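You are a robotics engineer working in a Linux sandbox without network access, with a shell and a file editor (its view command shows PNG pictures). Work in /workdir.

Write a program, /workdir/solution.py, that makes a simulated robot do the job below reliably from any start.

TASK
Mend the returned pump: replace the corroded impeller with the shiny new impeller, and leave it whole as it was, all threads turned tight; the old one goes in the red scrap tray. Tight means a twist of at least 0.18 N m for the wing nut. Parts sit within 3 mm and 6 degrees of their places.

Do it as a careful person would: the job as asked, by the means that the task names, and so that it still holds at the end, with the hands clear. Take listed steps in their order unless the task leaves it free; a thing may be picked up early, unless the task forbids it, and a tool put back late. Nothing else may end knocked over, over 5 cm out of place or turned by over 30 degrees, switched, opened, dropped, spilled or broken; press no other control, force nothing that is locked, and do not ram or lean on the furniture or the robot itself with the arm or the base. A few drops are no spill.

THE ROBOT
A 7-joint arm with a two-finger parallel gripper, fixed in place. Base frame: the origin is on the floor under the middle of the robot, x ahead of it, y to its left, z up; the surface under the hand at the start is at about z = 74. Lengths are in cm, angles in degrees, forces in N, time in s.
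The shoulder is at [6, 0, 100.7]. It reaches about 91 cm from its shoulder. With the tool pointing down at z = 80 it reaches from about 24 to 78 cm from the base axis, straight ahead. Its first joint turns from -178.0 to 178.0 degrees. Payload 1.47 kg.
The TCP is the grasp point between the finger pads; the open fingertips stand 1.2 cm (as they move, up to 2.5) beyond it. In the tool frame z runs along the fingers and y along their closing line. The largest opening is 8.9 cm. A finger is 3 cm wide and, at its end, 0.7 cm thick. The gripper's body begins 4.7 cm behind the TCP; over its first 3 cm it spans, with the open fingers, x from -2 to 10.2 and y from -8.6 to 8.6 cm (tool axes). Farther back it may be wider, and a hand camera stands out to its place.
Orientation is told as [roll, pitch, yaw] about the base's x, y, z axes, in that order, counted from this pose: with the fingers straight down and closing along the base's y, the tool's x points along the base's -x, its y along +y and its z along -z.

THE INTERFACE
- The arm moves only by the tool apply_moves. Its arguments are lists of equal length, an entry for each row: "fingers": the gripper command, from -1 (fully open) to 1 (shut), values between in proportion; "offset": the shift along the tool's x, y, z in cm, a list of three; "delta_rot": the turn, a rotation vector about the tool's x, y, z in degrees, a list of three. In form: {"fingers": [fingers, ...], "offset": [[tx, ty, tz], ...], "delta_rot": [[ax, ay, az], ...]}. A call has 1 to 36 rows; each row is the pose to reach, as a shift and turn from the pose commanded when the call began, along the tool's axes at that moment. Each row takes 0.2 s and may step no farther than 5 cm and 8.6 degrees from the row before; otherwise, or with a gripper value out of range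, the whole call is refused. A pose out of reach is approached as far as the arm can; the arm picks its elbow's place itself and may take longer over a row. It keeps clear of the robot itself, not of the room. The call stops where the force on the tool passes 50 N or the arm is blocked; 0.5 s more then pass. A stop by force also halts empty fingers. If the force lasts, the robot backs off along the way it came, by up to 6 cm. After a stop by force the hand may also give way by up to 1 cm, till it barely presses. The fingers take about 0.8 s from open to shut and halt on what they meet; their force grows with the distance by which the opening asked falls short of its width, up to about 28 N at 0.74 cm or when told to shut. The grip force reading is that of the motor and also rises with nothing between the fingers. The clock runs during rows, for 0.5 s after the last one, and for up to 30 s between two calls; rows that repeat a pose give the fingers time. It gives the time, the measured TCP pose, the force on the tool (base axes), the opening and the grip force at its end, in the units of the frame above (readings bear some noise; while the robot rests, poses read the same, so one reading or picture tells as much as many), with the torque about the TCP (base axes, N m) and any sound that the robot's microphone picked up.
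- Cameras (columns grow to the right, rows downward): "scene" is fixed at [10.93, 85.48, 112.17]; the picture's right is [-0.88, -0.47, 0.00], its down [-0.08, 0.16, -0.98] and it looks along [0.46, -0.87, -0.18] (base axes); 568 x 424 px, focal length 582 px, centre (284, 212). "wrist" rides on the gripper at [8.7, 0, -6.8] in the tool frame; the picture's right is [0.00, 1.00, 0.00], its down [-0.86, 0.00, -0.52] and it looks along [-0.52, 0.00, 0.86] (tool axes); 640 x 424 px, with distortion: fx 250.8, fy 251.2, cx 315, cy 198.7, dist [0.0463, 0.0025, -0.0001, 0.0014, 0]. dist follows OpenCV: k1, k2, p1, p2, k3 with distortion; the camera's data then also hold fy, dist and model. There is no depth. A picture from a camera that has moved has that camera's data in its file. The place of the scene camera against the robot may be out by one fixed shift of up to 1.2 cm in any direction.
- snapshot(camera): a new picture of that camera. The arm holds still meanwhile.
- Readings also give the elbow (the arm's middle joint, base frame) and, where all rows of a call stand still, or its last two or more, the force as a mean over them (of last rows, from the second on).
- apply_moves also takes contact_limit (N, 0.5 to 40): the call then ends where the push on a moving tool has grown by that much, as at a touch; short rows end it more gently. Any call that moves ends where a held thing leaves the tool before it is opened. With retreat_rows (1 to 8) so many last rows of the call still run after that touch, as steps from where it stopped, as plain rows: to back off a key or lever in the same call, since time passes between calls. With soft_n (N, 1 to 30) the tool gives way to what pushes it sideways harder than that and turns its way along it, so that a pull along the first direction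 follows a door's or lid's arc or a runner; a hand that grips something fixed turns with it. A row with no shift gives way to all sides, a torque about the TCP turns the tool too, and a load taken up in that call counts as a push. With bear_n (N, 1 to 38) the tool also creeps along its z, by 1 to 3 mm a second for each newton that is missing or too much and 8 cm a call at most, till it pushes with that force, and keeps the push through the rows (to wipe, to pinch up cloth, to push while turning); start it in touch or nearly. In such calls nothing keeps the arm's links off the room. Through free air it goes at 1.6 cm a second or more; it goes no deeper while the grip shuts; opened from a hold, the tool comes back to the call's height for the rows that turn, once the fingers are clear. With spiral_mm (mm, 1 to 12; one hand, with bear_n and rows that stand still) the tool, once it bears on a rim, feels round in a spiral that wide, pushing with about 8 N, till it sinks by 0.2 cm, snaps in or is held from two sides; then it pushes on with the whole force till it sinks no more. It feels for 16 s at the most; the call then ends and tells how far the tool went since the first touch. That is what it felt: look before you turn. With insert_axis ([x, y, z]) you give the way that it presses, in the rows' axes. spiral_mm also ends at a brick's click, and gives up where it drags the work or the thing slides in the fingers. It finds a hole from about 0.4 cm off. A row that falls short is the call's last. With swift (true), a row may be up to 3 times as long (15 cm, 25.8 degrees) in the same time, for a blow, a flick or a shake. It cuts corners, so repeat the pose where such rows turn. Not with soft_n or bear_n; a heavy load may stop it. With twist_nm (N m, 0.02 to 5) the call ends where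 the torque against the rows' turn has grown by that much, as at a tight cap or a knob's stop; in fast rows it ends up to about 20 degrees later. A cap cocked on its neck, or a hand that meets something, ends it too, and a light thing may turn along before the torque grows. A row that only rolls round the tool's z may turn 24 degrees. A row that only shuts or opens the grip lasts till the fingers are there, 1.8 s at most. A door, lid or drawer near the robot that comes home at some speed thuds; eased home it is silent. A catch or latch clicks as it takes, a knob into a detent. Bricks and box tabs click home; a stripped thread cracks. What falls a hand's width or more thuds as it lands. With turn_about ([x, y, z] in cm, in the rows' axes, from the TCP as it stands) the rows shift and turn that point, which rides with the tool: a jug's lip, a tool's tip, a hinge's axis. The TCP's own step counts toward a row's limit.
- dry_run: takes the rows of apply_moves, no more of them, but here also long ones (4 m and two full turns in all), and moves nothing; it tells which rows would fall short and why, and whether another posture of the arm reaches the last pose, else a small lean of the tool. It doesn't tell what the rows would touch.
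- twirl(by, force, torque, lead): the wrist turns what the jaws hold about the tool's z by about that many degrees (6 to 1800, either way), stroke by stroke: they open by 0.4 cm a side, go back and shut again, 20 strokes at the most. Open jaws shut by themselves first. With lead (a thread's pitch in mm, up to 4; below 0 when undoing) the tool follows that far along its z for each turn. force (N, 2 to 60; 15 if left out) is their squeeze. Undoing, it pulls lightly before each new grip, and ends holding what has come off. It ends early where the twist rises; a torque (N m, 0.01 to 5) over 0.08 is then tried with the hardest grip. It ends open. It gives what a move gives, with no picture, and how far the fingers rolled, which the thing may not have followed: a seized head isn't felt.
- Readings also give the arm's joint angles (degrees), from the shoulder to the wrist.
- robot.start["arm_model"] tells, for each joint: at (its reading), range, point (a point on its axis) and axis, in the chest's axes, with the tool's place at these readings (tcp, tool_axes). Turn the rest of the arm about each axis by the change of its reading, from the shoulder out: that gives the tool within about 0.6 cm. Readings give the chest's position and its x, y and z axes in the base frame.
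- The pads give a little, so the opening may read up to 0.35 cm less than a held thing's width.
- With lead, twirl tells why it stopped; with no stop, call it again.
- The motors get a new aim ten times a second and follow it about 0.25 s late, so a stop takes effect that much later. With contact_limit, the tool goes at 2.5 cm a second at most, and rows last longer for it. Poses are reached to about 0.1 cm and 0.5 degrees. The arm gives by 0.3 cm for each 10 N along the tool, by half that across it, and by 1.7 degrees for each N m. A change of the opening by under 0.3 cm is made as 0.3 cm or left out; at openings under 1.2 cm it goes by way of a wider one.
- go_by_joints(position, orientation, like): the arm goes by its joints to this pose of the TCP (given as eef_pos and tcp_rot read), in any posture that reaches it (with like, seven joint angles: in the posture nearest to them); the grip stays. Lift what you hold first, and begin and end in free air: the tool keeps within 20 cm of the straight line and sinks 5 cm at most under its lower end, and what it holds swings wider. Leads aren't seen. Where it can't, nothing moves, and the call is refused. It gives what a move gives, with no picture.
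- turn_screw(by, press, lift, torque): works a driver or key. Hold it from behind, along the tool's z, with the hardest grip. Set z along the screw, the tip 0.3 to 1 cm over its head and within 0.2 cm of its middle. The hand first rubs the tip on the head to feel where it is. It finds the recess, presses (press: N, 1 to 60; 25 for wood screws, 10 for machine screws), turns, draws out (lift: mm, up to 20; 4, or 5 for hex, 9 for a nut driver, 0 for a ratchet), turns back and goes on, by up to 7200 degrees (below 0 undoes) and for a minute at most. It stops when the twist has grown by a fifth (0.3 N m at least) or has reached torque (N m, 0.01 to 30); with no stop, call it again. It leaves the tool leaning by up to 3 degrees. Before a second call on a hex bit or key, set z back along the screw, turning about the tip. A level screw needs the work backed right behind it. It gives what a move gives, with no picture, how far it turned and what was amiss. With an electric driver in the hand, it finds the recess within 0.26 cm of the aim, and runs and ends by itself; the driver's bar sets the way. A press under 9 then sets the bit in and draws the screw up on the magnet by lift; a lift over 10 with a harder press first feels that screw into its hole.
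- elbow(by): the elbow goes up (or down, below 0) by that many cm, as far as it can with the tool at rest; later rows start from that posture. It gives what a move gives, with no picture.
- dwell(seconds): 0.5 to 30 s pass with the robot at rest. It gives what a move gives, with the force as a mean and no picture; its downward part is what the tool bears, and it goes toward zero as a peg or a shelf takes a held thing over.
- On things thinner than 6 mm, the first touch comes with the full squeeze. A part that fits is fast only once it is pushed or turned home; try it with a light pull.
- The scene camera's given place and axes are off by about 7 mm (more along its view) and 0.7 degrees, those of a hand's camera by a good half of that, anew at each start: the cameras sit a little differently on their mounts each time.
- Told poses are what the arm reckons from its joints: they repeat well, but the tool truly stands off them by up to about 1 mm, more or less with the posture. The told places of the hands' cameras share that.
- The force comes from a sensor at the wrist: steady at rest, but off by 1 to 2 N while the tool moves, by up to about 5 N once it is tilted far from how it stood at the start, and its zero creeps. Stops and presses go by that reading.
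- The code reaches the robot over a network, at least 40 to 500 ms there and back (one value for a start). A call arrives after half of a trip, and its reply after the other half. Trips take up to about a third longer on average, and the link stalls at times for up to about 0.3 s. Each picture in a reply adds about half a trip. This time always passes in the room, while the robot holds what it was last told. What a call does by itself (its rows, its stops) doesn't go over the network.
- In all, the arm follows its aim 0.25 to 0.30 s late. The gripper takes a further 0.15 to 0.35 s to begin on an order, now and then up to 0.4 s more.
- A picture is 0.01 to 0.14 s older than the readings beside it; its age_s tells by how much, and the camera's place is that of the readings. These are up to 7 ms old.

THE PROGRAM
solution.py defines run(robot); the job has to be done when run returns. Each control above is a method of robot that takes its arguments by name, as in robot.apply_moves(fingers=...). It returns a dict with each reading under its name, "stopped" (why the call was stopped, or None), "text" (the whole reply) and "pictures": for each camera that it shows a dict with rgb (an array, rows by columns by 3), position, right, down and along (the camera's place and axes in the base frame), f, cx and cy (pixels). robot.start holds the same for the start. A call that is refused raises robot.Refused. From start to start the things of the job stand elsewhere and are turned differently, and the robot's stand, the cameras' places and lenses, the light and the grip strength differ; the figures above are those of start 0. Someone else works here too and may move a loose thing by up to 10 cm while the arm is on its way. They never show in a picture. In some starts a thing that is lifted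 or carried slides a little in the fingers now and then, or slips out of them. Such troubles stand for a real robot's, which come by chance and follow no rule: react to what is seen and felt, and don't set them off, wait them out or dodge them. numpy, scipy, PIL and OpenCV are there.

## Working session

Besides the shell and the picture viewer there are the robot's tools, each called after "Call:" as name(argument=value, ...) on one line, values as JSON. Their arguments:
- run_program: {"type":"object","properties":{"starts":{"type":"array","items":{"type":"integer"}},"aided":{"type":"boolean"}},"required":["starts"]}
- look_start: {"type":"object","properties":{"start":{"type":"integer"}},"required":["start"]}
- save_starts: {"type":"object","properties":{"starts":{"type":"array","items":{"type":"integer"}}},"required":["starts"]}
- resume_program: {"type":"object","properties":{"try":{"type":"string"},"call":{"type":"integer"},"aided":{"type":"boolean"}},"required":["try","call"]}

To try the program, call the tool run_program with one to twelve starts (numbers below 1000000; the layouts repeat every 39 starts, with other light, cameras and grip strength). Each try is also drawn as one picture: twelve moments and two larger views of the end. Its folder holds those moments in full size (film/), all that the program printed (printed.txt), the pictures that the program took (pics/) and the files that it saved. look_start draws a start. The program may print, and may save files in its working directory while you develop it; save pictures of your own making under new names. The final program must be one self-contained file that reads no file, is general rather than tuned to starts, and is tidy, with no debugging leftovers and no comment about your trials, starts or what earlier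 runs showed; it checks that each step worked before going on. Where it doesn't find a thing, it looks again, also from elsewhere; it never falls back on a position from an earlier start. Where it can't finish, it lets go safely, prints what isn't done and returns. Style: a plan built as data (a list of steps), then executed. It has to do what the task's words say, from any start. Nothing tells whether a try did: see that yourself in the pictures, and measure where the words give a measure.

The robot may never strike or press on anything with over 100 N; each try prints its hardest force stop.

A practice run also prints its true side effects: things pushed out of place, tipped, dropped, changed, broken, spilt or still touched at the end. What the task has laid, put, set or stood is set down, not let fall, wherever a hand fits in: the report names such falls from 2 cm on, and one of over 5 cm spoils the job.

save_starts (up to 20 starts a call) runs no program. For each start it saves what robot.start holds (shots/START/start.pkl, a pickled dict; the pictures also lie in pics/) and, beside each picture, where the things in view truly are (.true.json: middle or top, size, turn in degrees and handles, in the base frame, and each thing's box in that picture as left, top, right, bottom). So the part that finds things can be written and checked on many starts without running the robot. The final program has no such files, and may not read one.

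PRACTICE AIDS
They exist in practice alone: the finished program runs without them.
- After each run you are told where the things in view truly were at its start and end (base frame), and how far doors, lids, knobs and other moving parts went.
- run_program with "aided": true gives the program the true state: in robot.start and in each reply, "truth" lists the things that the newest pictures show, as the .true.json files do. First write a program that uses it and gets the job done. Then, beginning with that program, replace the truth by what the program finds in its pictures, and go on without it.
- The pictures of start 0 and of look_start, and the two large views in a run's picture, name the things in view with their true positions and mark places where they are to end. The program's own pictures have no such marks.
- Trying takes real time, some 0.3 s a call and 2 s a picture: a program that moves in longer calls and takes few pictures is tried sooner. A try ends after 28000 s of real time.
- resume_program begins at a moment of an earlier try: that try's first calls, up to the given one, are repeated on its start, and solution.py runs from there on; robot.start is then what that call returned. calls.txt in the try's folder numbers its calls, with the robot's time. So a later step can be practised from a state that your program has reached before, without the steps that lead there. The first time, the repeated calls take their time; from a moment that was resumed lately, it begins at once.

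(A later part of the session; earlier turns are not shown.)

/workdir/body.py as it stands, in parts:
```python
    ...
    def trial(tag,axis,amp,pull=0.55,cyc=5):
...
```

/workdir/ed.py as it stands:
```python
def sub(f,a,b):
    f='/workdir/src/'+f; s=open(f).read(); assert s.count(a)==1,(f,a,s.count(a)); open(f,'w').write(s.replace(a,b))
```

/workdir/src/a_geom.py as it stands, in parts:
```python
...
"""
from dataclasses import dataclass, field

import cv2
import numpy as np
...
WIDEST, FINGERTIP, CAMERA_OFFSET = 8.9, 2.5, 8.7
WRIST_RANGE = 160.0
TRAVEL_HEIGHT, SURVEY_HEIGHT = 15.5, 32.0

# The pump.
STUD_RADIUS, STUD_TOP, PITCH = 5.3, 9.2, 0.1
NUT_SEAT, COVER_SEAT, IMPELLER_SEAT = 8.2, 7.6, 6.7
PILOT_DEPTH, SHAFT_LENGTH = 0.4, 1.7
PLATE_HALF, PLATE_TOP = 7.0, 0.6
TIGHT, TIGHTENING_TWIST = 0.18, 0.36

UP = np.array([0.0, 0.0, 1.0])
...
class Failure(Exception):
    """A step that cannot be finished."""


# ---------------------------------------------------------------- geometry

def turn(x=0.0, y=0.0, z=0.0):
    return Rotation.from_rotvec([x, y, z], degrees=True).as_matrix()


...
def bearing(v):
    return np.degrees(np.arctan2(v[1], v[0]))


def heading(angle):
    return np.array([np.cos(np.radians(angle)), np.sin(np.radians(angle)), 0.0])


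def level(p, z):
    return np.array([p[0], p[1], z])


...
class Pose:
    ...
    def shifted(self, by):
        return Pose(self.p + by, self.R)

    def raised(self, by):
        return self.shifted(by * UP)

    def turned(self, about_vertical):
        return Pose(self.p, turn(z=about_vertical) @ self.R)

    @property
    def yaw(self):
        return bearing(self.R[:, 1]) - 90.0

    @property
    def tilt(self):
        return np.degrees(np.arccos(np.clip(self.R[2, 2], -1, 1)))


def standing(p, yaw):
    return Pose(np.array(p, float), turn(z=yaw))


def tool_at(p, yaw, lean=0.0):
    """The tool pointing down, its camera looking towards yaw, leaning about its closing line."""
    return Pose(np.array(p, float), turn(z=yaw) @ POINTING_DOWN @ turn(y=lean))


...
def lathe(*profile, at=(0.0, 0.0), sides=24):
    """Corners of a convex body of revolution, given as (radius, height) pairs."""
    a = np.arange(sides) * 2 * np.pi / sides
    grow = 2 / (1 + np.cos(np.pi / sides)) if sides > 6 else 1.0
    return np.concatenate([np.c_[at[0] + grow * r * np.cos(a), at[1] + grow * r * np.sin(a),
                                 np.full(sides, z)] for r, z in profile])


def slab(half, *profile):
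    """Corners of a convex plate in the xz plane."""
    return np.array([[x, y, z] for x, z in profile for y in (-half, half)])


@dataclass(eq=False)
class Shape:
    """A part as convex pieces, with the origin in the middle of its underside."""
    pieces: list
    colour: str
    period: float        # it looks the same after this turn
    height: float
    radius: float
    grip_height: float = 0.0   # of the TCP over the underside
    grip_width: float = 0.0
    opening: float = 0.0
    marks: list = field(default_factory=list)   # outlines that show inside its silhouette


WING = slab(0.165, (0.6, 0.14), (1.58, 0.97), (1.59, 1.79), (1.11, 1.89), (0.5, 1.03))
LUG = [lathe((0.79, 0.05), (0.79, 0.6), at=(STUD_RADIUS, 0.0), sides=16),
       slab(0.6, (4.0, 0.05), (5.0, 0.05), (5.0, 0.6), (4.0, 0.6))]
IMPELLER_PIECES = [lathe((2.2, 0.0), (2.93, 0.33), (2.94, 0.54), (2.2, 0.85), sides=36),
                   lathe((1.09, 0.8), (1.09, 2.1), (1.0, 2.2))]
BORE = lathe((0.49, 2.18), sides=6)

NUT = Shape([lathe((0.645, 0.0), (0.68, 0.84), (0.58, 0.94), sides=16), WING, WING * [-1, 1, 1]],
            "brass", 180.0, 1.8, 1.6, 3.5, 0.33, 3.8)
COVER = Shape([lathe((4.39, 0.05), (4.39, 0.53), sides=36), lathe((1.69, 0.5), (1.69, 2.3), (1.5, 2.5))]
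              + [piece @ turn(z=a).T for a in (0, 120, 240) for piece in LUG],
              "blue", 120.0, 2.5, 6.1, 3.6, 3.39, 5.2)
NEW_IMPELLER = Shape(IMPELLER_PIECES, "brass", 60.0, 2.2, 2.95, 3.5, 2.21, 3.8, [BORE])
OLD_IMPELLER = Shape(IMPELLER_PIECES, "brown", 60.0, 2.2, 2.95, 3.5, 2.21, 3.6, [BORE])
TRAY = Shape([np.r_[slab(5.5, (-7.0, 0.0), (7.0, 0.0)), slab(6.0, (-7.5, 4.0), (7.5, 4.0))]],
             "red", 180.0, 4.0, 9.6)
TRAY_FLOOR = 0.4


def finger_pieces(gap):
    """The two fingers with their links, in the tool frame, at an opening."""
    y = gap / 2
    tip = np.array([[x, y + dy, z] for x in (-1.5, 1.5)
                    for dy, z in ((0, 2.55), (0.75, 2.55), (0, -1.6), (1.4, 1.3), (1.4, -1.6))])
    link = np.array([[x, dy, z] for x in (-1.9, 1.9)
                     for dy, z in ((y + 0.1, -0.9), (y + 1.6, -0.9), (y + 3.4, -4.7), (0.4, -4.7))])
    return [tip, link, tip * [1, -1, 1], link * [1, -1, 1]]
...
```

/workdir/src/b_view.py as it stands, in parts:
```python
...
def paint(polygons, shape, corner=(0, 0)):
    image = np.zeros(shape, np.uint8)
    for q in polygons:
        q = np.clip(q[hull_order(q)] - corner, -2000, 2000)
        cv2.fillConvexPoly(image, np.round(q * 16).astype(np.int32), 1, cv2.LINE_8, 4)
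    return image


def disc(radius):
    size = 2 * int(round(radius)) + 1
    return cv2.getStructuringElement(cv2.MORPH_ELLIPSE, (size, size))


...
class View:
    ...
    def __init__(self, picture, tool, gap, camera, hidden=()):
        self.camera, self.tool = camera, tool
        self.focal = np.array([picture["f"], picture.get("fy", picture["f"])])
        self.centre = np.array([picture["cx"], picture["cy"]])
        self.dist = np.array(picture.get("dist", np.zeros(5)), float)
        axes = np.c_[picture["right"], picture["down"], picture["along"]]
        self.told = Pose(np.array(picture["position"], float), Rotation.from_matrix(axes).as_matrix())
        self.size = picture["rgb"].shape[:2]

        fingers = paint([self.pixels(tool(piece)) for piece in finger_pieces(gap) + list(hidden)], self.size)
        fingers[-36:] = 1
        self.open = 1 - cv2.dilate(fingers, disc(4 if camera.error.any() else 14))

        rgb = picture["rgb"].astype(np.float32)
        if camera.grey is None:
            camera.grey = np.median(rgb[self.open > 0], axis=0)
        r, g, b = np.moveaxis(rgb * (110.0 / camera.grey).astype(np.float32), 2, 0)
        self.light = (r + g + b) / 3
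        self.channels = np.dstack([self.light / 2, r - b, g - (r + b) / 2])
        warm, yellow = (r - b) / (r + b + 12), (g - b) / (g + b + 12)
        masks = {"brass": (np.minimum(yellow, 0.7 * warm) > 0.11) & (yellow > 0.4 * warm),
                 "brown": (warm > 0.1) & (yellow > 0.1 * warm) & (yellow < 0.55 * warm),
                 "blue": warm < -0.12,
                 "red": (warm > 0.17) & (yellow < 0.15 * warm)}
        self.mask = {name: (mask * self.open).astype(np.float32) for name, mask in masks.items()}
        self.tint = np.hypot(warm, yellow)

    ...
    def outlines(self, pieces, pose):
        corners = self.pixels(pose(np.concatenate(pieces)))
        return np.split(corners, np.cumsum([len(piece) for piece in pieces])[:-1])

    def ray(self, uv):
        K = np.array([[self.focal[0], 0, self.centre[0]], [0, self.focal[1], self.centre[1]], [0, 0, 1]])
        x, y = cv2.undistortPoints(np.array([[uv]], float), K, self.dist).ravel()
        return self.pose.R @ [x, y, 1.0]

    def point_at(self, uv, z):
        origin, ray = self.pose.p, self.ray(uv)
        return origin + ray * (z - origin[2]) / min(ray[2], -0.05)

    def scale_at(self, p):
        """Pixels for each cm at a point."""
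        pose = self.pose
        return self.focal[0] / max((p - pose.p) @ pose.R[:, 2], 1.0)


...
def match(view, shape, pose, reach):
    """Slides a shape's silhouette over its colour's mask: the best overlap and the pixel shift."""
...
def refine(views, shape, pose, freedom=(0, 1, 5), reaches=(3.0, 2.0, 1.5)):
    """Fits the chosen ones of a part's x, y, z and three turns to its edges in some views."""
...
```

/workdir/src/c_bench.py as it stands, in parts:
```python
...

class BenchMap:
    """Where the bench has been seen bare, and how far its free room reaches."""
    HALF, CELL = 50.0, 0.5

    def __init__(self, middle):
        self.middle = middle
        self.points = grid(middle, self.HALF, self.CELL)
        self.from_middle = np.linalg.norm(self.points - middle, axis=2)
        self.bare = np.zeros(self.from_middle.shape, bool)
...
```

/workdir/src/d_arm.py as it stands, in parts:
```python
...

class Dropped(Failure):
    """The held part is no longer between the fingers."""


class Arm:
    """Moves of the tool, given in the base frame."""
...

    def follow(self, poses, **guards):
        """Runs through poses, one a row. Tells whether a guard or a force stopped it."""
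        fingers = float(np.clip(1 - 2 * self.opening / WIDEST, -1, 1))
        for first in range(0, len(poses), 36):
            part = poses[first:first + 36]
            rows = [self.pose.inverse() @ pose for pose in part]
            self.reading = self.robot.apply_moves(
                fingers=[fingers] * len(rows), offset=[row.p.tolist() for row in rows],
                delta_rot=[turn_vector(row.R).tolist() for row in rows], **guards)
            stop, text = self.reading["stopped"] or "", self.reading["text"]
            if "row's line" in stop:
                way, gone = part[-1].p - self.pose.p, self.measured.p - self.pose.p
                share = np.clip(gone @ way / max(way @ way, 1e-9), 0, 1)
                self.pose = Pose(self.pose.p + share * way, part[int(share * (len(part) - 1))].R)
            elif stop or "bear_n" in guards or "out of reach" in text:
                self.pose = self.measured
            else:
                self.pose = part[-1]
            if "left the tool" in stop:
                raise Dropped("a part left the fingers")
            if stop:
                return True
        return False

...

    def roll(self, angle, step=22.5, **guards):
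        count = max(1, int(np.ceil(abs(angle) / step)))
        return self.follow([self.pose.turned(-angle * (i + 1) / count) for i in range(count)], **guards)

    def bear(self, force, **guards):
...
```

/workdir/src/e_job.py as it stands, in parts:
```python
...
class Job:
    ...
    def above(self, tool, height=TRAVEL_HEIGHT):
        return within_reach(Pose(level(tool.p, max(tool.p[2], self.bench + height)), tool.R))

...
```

```bash
cd /workdir; cp -r src src_v1; python3 - <<'E'
from ed import sub
sub('a_geom.py','''from dataclasses import dataclass, field
''','''from dataclasses import dataclass, field
from itertools import product
''')
sub('a_geom.py','''WRIST_RANGE = 160.0
''','''WRIST_RANGE = 160.0
LEANS = (0, -8, 8, -16, 16, -24, 24)     # above 0, the camera's side of the hand goes up
LEAN_RANGE = (-24.0, 60.0)
''')
sub('a_geom.py','''PLATE_HALF, PLATE_TOP = 7.0, 0.6
TIGHT, TIGHTENING_TWIST = 0.18, 0.36
''','''HALF_TURNS = 12            # from the thread's start to the nut's seat
TIGHTENING_TWIST = 0.34    # N m, well over the 0.18 that counts as tight
''')
sub('a_geom.py','''    """A step that cannot be finished."""
''','''    """A step that cannot be finished."""


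class Setback(Failure):
    """A mishap after which the step can be tried afresh."""
''')
sub('a_geom.py','''    def turned(self, about_vertical):''','''    def backed(self, by):
        return self.shifted(-by * self.R[:, 2])

    def turned(self, about_vertical):''')
s=open('src/a_geom.py').read()
s=s[:s.index('@dataclass(eq=False)\nclass Shape')]+'''@dataclass(eq=False)
class Shape:
    """A part as convex pieces, with the origin in the middle of its underside."""
    pieces: list
    colour: str
    period: float              # it looks the same after this turn
    height: float
    radius: float
    grip_height: float = 0.0   # of the TCP over the underside
    grip_width: float = 0.0
    opening: float = 0.0
    span_height: float = 0.0   # where it is widest, if the fingers can take it there
    marks: list = field(default_factory=list)   # outlines that show inside its silhouette

    @property
    def middle(self):
        return self.height / 2 * UP

    def lowest(self, pose):
        return pose(np.concatenate(self.pieces))[:, 2].min()


WING = slab(0.165, (0.6, 0.14), (1.58, 0.97), (1.59, 1.79), (1.11, 1.89), (0.5, 1.03))
LUG = [lathe((0.79, 0.05), (0.79, 0.6), at=(STUD_RADIUS, 0.0), sides=16),
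       slab(0.6, (4.0, 0.05), (5.0, 0.05), (5.0, 0.6), (4.0, 0.6))]
IMPELLER_PIECES = [lathe((2.2, 0.0), (2.93, 0.33), (2.94, 0.54), (2.2, 0.85), sides=36),
                   lathe((1.09, 0.8), (1.09, 2.1), (1.0, 2.2))]
BORE = lathe((0.49, 2.18), sides=6)

NUT = Shape([lathe((0.645, 0.0), (0.68, 0.84), (0.58, 0.94), sides=16), WING, WING * [-1, 1, 1]],
            "brass", 180.0, 1.8, 1.6, 3.5, 0.33, 2.2, 1.38)
COVER = Shape([lathe((4.39, 0.05), (4.39, 0.53), sides=36), lathe((1.69, 0.5), (1.69, 2.3), (1.5, 2.5))]
              + [piece @ turn(z=a).T for a in (0, 120, 240) for piece in LUG],
              "blue", 120.0, 2.5, 6.1, 3.6, 3.39, 5.2)
NEW_IMPELLER = Shape(IMPELLER_PIECES, "brass", 60.0, 2.2, 2.95, 3.5, 2.21, 3.8, 0.45, [BORE])
OLD_IMPELLER = Shape(IMPELLER_PIECES, "brown", 60.0, 2.2, 2.95, 3.5, 2.21, 3.6, 0.45, [BORE])
TRAY = Shape([np.r_[slab(5.5, (-7.0, 0.0), (7.0, 0.0)), slab(6.0, (-7.5, 4.0), (7.5, 4.0))]],
             "red", 180.0, 4.0, 9.6)
TRAY_FLOOR = 0.4
ROUND_THE_WINGS = 3.8      # the opening at which the fingers turn round a nut

# The pump's body, bounded whichever way its plate, clamp and ports point.
HOUSING = lathe((4.6, 1.0), (6.3, 4.0), (6.3, 7.2))
PUMP_PIECES = [lathe((9.9, 0.8)), lathe((7.2, 2.2)), HOUSING, lathe((4.6, COVER_SEAT))] + [
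    lathe((0.8, STUD_TOP), at=STUD_RADIUS * heading(a)) for a in (0, 120, 240)]


def finger_pieces(gap):
    """The two fingers with their links, in the tool frame, at an opening."""
    y = gap / 2
    tip = np.array([[x, y + dy, z] for x in (-1.5, 1.5)
                    for dy, z in ((0, 2.55), (0.75, 2.55), (0, -1.6), (1.4, 1.3), (1.4, -1.6))])
    link = np.array([[x, dy, z] for x in (-1.9, 1.9)
                     for dy, z in ((y + 0.1, -0.9), (y + 1.6, -0.9), (y + 3.4, -4.7), (0.4, -4.7))])
    return [tip, link, tip * [1, -1, 1], link * [1, -1, 1]]


def hand_points(gap):
    """Points all through the fingers, the hand, its camera and the wrist, in the tool frame."""
    y = gap / 2
    layers = ((FINGERTIP, -1.5, 1.5, y + 0.8), (1.0, -1.5, 1.5, y + 1.4), (-0.9, -1.7, 1.7, y + 1.8),
              (-2.5, -1.9, 1.9, y + 4.2), (-4.7, -2.0, 2.0, max(5.0, y + 4.2)), (-4.7, 6.6, 10.4, 2.0),
              (-7.7, -6.0, -3.0, 2.0), (-8.0, -3.0, 7.0, 5.4), (-15.0, -5.0, 5.0, 5.5), (-27.0, -7.0, 7.0, 7.0))
    return np.array([[x, side, z] for z, back, front, half in layers
                     for x in np.linspace(back, front, 4) for side in np.linspace(-half, half, 7)])


# ---------------------------------------------------------------- grasps

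@dataclass
class Grasp:
    tool: Pose
    width: float
    opening: float
    makeshift: bool    # good for moving the part, not for fitting it


def top_grasps(shape, pose):
    """Grasps of a nut by its wings' faces, of the cover by its knob, of an impeller by its hub."""
    ways = (product((0, 180), LEANS, (0, -1.2, 1.2), (0, -15, 15)) if shape is NUT
            else product(range(0, 360, 15), LEANS, [0], [0]))
    for yaw, lean, shift, sway in ways:
        tips = Pose(np.array([shift, 0.0, 1.0]), turn(x=sway))
        tool = pose @ tips @ tool_at((shape.grip_height - 1.0 + 0.02 * abs(lean)) * UP, yaw, lean)
        makeshift = pose.tilt > 1 or (shape is NUT and any((lean, shift, sway)))
        yield Grasp(tool, shape.grip_width, shape.opening, makeshift)


def span_grasps(shape, pose):
    """Grasps across the wing tips or the rim, for a part that has fallen over or is hemmed in."""
    middle = pose(shape.span_height * UP)
    floor = max(shape.lowest(pose) + 0.15, middle[2] - 0.8)
    lines = [pose.R[:, 0]] if shape is NUT else [pose.R @ heading(a) for a in range(0, 180, 10)]
    for line, side, lean in product(lines, (90, -90), LEANS):
        if shape.span_height and abs(line[2]) < (0.6 if shape is NUT else 0.1):
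            tool = tool_at(np.zeros(3), bearing(line) + side, lean)
            corner = tool(np.array([-1.5 * np.sign(lean), 0.0, FINGERTIP]))
            pad = tool(np.array([-0.9 * np.sign(lean), 0.0, FINGERTIP - 0.5]))
            yield Grasp(tool.shifted(level(middle - pad, floor - corner[2])),
                        2 * shape.radius, 2 * shape.radius + 1.4, True)


def standing_lean(hold):
    """The hand's lean at which a part, held in this pose, is upright."""
    return np.degrees(np.arctan2(hold.R[0, 2], -hold.R[2, 2]))
'''
open('src/a_geom.py','w').write(s)

sub('b_view.py','''        fingers = paint([self.pixels(tool(piece)) for piece in finger_pieces(gap) + list(hidden)], self.size)
        fingers[-36:] = 1
        self.open = 1 - cv2.dilate(fingers, disc(4 if camera.error.any() else 14))
''','''        in_front = [tool(piece) for piece in finger_pieces(gap)] + [
            piece for piece in hidden if ((piece - self.told.p) @ self.told.R[:, 2]).min() > 1.0]
        covered = paint([self.pixels(piece) for piece in in_front], self.size)
        covered[-36:] = 1
        self.open = 1 - cv2.dilate(covered, disc(4 if camera.error.any() else 14))
''')
s=open('src/c_bench.py').read()
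s='''

def crossing(views, pixels):
    """The point nearest to the rays through a pixel of each view, and how far it misses them."""
    rays = [view.ray(uv) for view, uv in zip(views, pixels)]
    across = [np.eye(3) - np.outer(ray, ray) / (ray @ ray) for ray in rays]
    point = np.linalg.solve(sum(across), sum(a @ view.pose.p for a, view in zip(across, views)))
    return point, max(np.linalg.norm(a @ (point - view.pose.p)) for a, view in zip(across, views))


def patches(view, shape, bench):
    """The middles of the patches that have a shape's colour and about its size."""
    mask = cv2.morphologyEx(view.mask[shape.colour], cv2.MORPH_CLOSE, disc(2)).astype(np.uint8)
    _, _, stats, centres = cv2.connectedComponentsWithStats(mask)
    for stat, centre in zip(stats[1:], centres[1:]):
        if stat[cv2.CC_STAT_AREA] > 15:
            pose = standing(level(view.point_at(centre, bench + shape.height / 2), bench), 0.0)
            area = paint(view.outlines(shape.pieces, pose), view.size).sum()
            if 0.2 * area < stat[cv2.CC_STAT_AREA] < 6 * area:
                yield centre


def upright_attitudes(shape):
    return [turn(z=a) for a in ([0.0] if shape.marks else np.arange(0, shape.period, 7.5))]


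def fallen_attitudes(shape):
    spins = [0.0] if shape.marks else np.arange(0, shape.period, 30.0)
    return [turn(*(tilt * heading(way))) @ turn(z=spin) for tilt in range(0, 181, 20) for spin in spins
            for way in np.linspace(0, 360, 1 + int(16 * np.sin(np.radians(tilt))), endpoint=False)]


def best_matches(views, shape, middle, attitudes, reach):
    """The attitudes in which a shape near a point covers its colour, best first.

    Each comes as its score, itself and the pixel of the shape's middle in each view.
    """
    trials = []
    for R in attitudes:
        pose = Pose(middle - R @ shape.middle, R)
        scores, shifts = zip(*(match(view, shape, pose, reach * view.scale_at(middle)) for view in views))
        trials.append((np.mean(scores), R, [view.pixels(middle) + shift for view, shift in zip(views, shifts)]))
    return sorted(trials, key=lambda trial: -trial[0])


def rated(views, shape, pose, freedom):
    """A pose refined by the edges, after a figure from 0 to 1 for how well it then fits."""
    pose, quality = refine(views, shape, pose, freedom)
    return np.sqrt(quality * np.mean([match(view, shape, pose, 1)[0] for view in views])), pose


def fit_part(views, shape, middle, bench):
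    """A part's pose near a point, and how well it fits: standing on the bench, raised, or fallen."""
    yaw = () if shape.marks else (5,)
    flat = level(middle, bench + shape.height / 2)
    for reach in (0.7, 0.3):
        _, R, pixels = best_matches(views, shape, flat, upright_attitudes(shape), reach * shape.radius)[0]
        flat = np.mean([view.point_at(uv, flat[2]) for view, uv in zip(views, pixels)], axis=0)
    fits = [rated(views, shape, Pose(flat - shape.middle, R), (0, 1) + yaw)]
    if shape is TRAY or fits[0][0] > 0.85:
        return fits[0]

    for reach in (0.7, 0.3):
        _, R, pixels = best_matches(views, shape, middle, upright_attitudes(shape), reach * shape.radius)[0]
        middle = crossing(views, pixels)[0]
    fits.append(rated(views, shape, Pose(middle - shape.middle, R), (0, 1, 2) + yaw))
    if fits[1][0] < 0.85:
        for _, R, pixels in best_matches(views, shape, middle, fallen_attitudes(shape), 0.4 * shape.radius)[:8]:
            fits.append(rated(views, shape, Pose(crossing(views, pixels)[0] - R @ shape.middle, R), range(6)))
    doubts = [0.0, 0.03] + [0.06] * 8
    return max(((fit - doubt, pose) for (fit, pose), doubt in zip(fits, doubts) if shape.lowest(pose) > bench - 0.5),
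               key=lambda trial: trial[0])


'''+s[s.index('class BenchMap'):]
open('src/c_bench.py','w').write(s)

sub('d_arm.py','''class Dropped(Failure):
    """The held part is no longer between the fingers."""


''','')
sub('d_arm.py','raise Dropped("a part left the fingers")','raise Setback("a part slipped out of the fingers")')
sub('d_arm.py','''    def roll(self, angle, step=22.5, **guards):
        count = max(1, int(np.ceil(abs(angle) / step)))
        return self.follow([self.pose.turned(-angle * (i + 1) / count) for i in range(count)], **guards)
''','''    def roll(self, angle, **guards):
        """Turns the wrist, clockwise as seen from above."""
        count = max(1, int(np.ceil(abs(angle) / 22.5)))
        return self.follow([self.pose.turned(-angle * (i + 1) / count) for i in range(count)], **guards)
''')
sub('d_arm.py','''    def follow(self, poses''','''    @property
    def twist(self):
        return self.reading["wrist_torque"][2]

    def follow(self, poses''')
E
grep -h "left the" runs/015_start*/log.txt | grep "#" | head -3 | cut -c1-400; grep -n "left the tool\|gripper\|slipp" -r runs/015_start9/calls.txt | head -3
```

```text
    #91 apply 7  t 157.7 [49.47, 26.87, 89.4] [0.0, 0.1, -58.2] F [-0.2, -0.1, 0.1] T 0.01 gap 0.0 23.0 J [6, 13, 27, 114, -7, 53, -84] STOP row 7: the held thing left the tool; the commande ['heard: thud']
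    #179 apply 6  t 303.1 [51.71, 4.59, 89.46] [0.1, 0.0, -75.1] F [-0.1, -0.1, 0.3] T 0.0 gap 0.0 22.6 J [-15, 3, 21, 126, -1, 50, -98] STOP row 5: the held thing left the tool; the commande ['heard: thud']
    #250 apply 22 {'contact_limit': 5} t 411.8 [47.59, 0.53, 86.58] [0.0, -0.1, -85.2] F [-0.2, -0.2, -0.1] T 0.02 gap 0.0 22.8 J [-42, -2, 42, 137, 2, 44, -95] STOP row 6: the held thing left the tool; the commande ['heard: thud']
```

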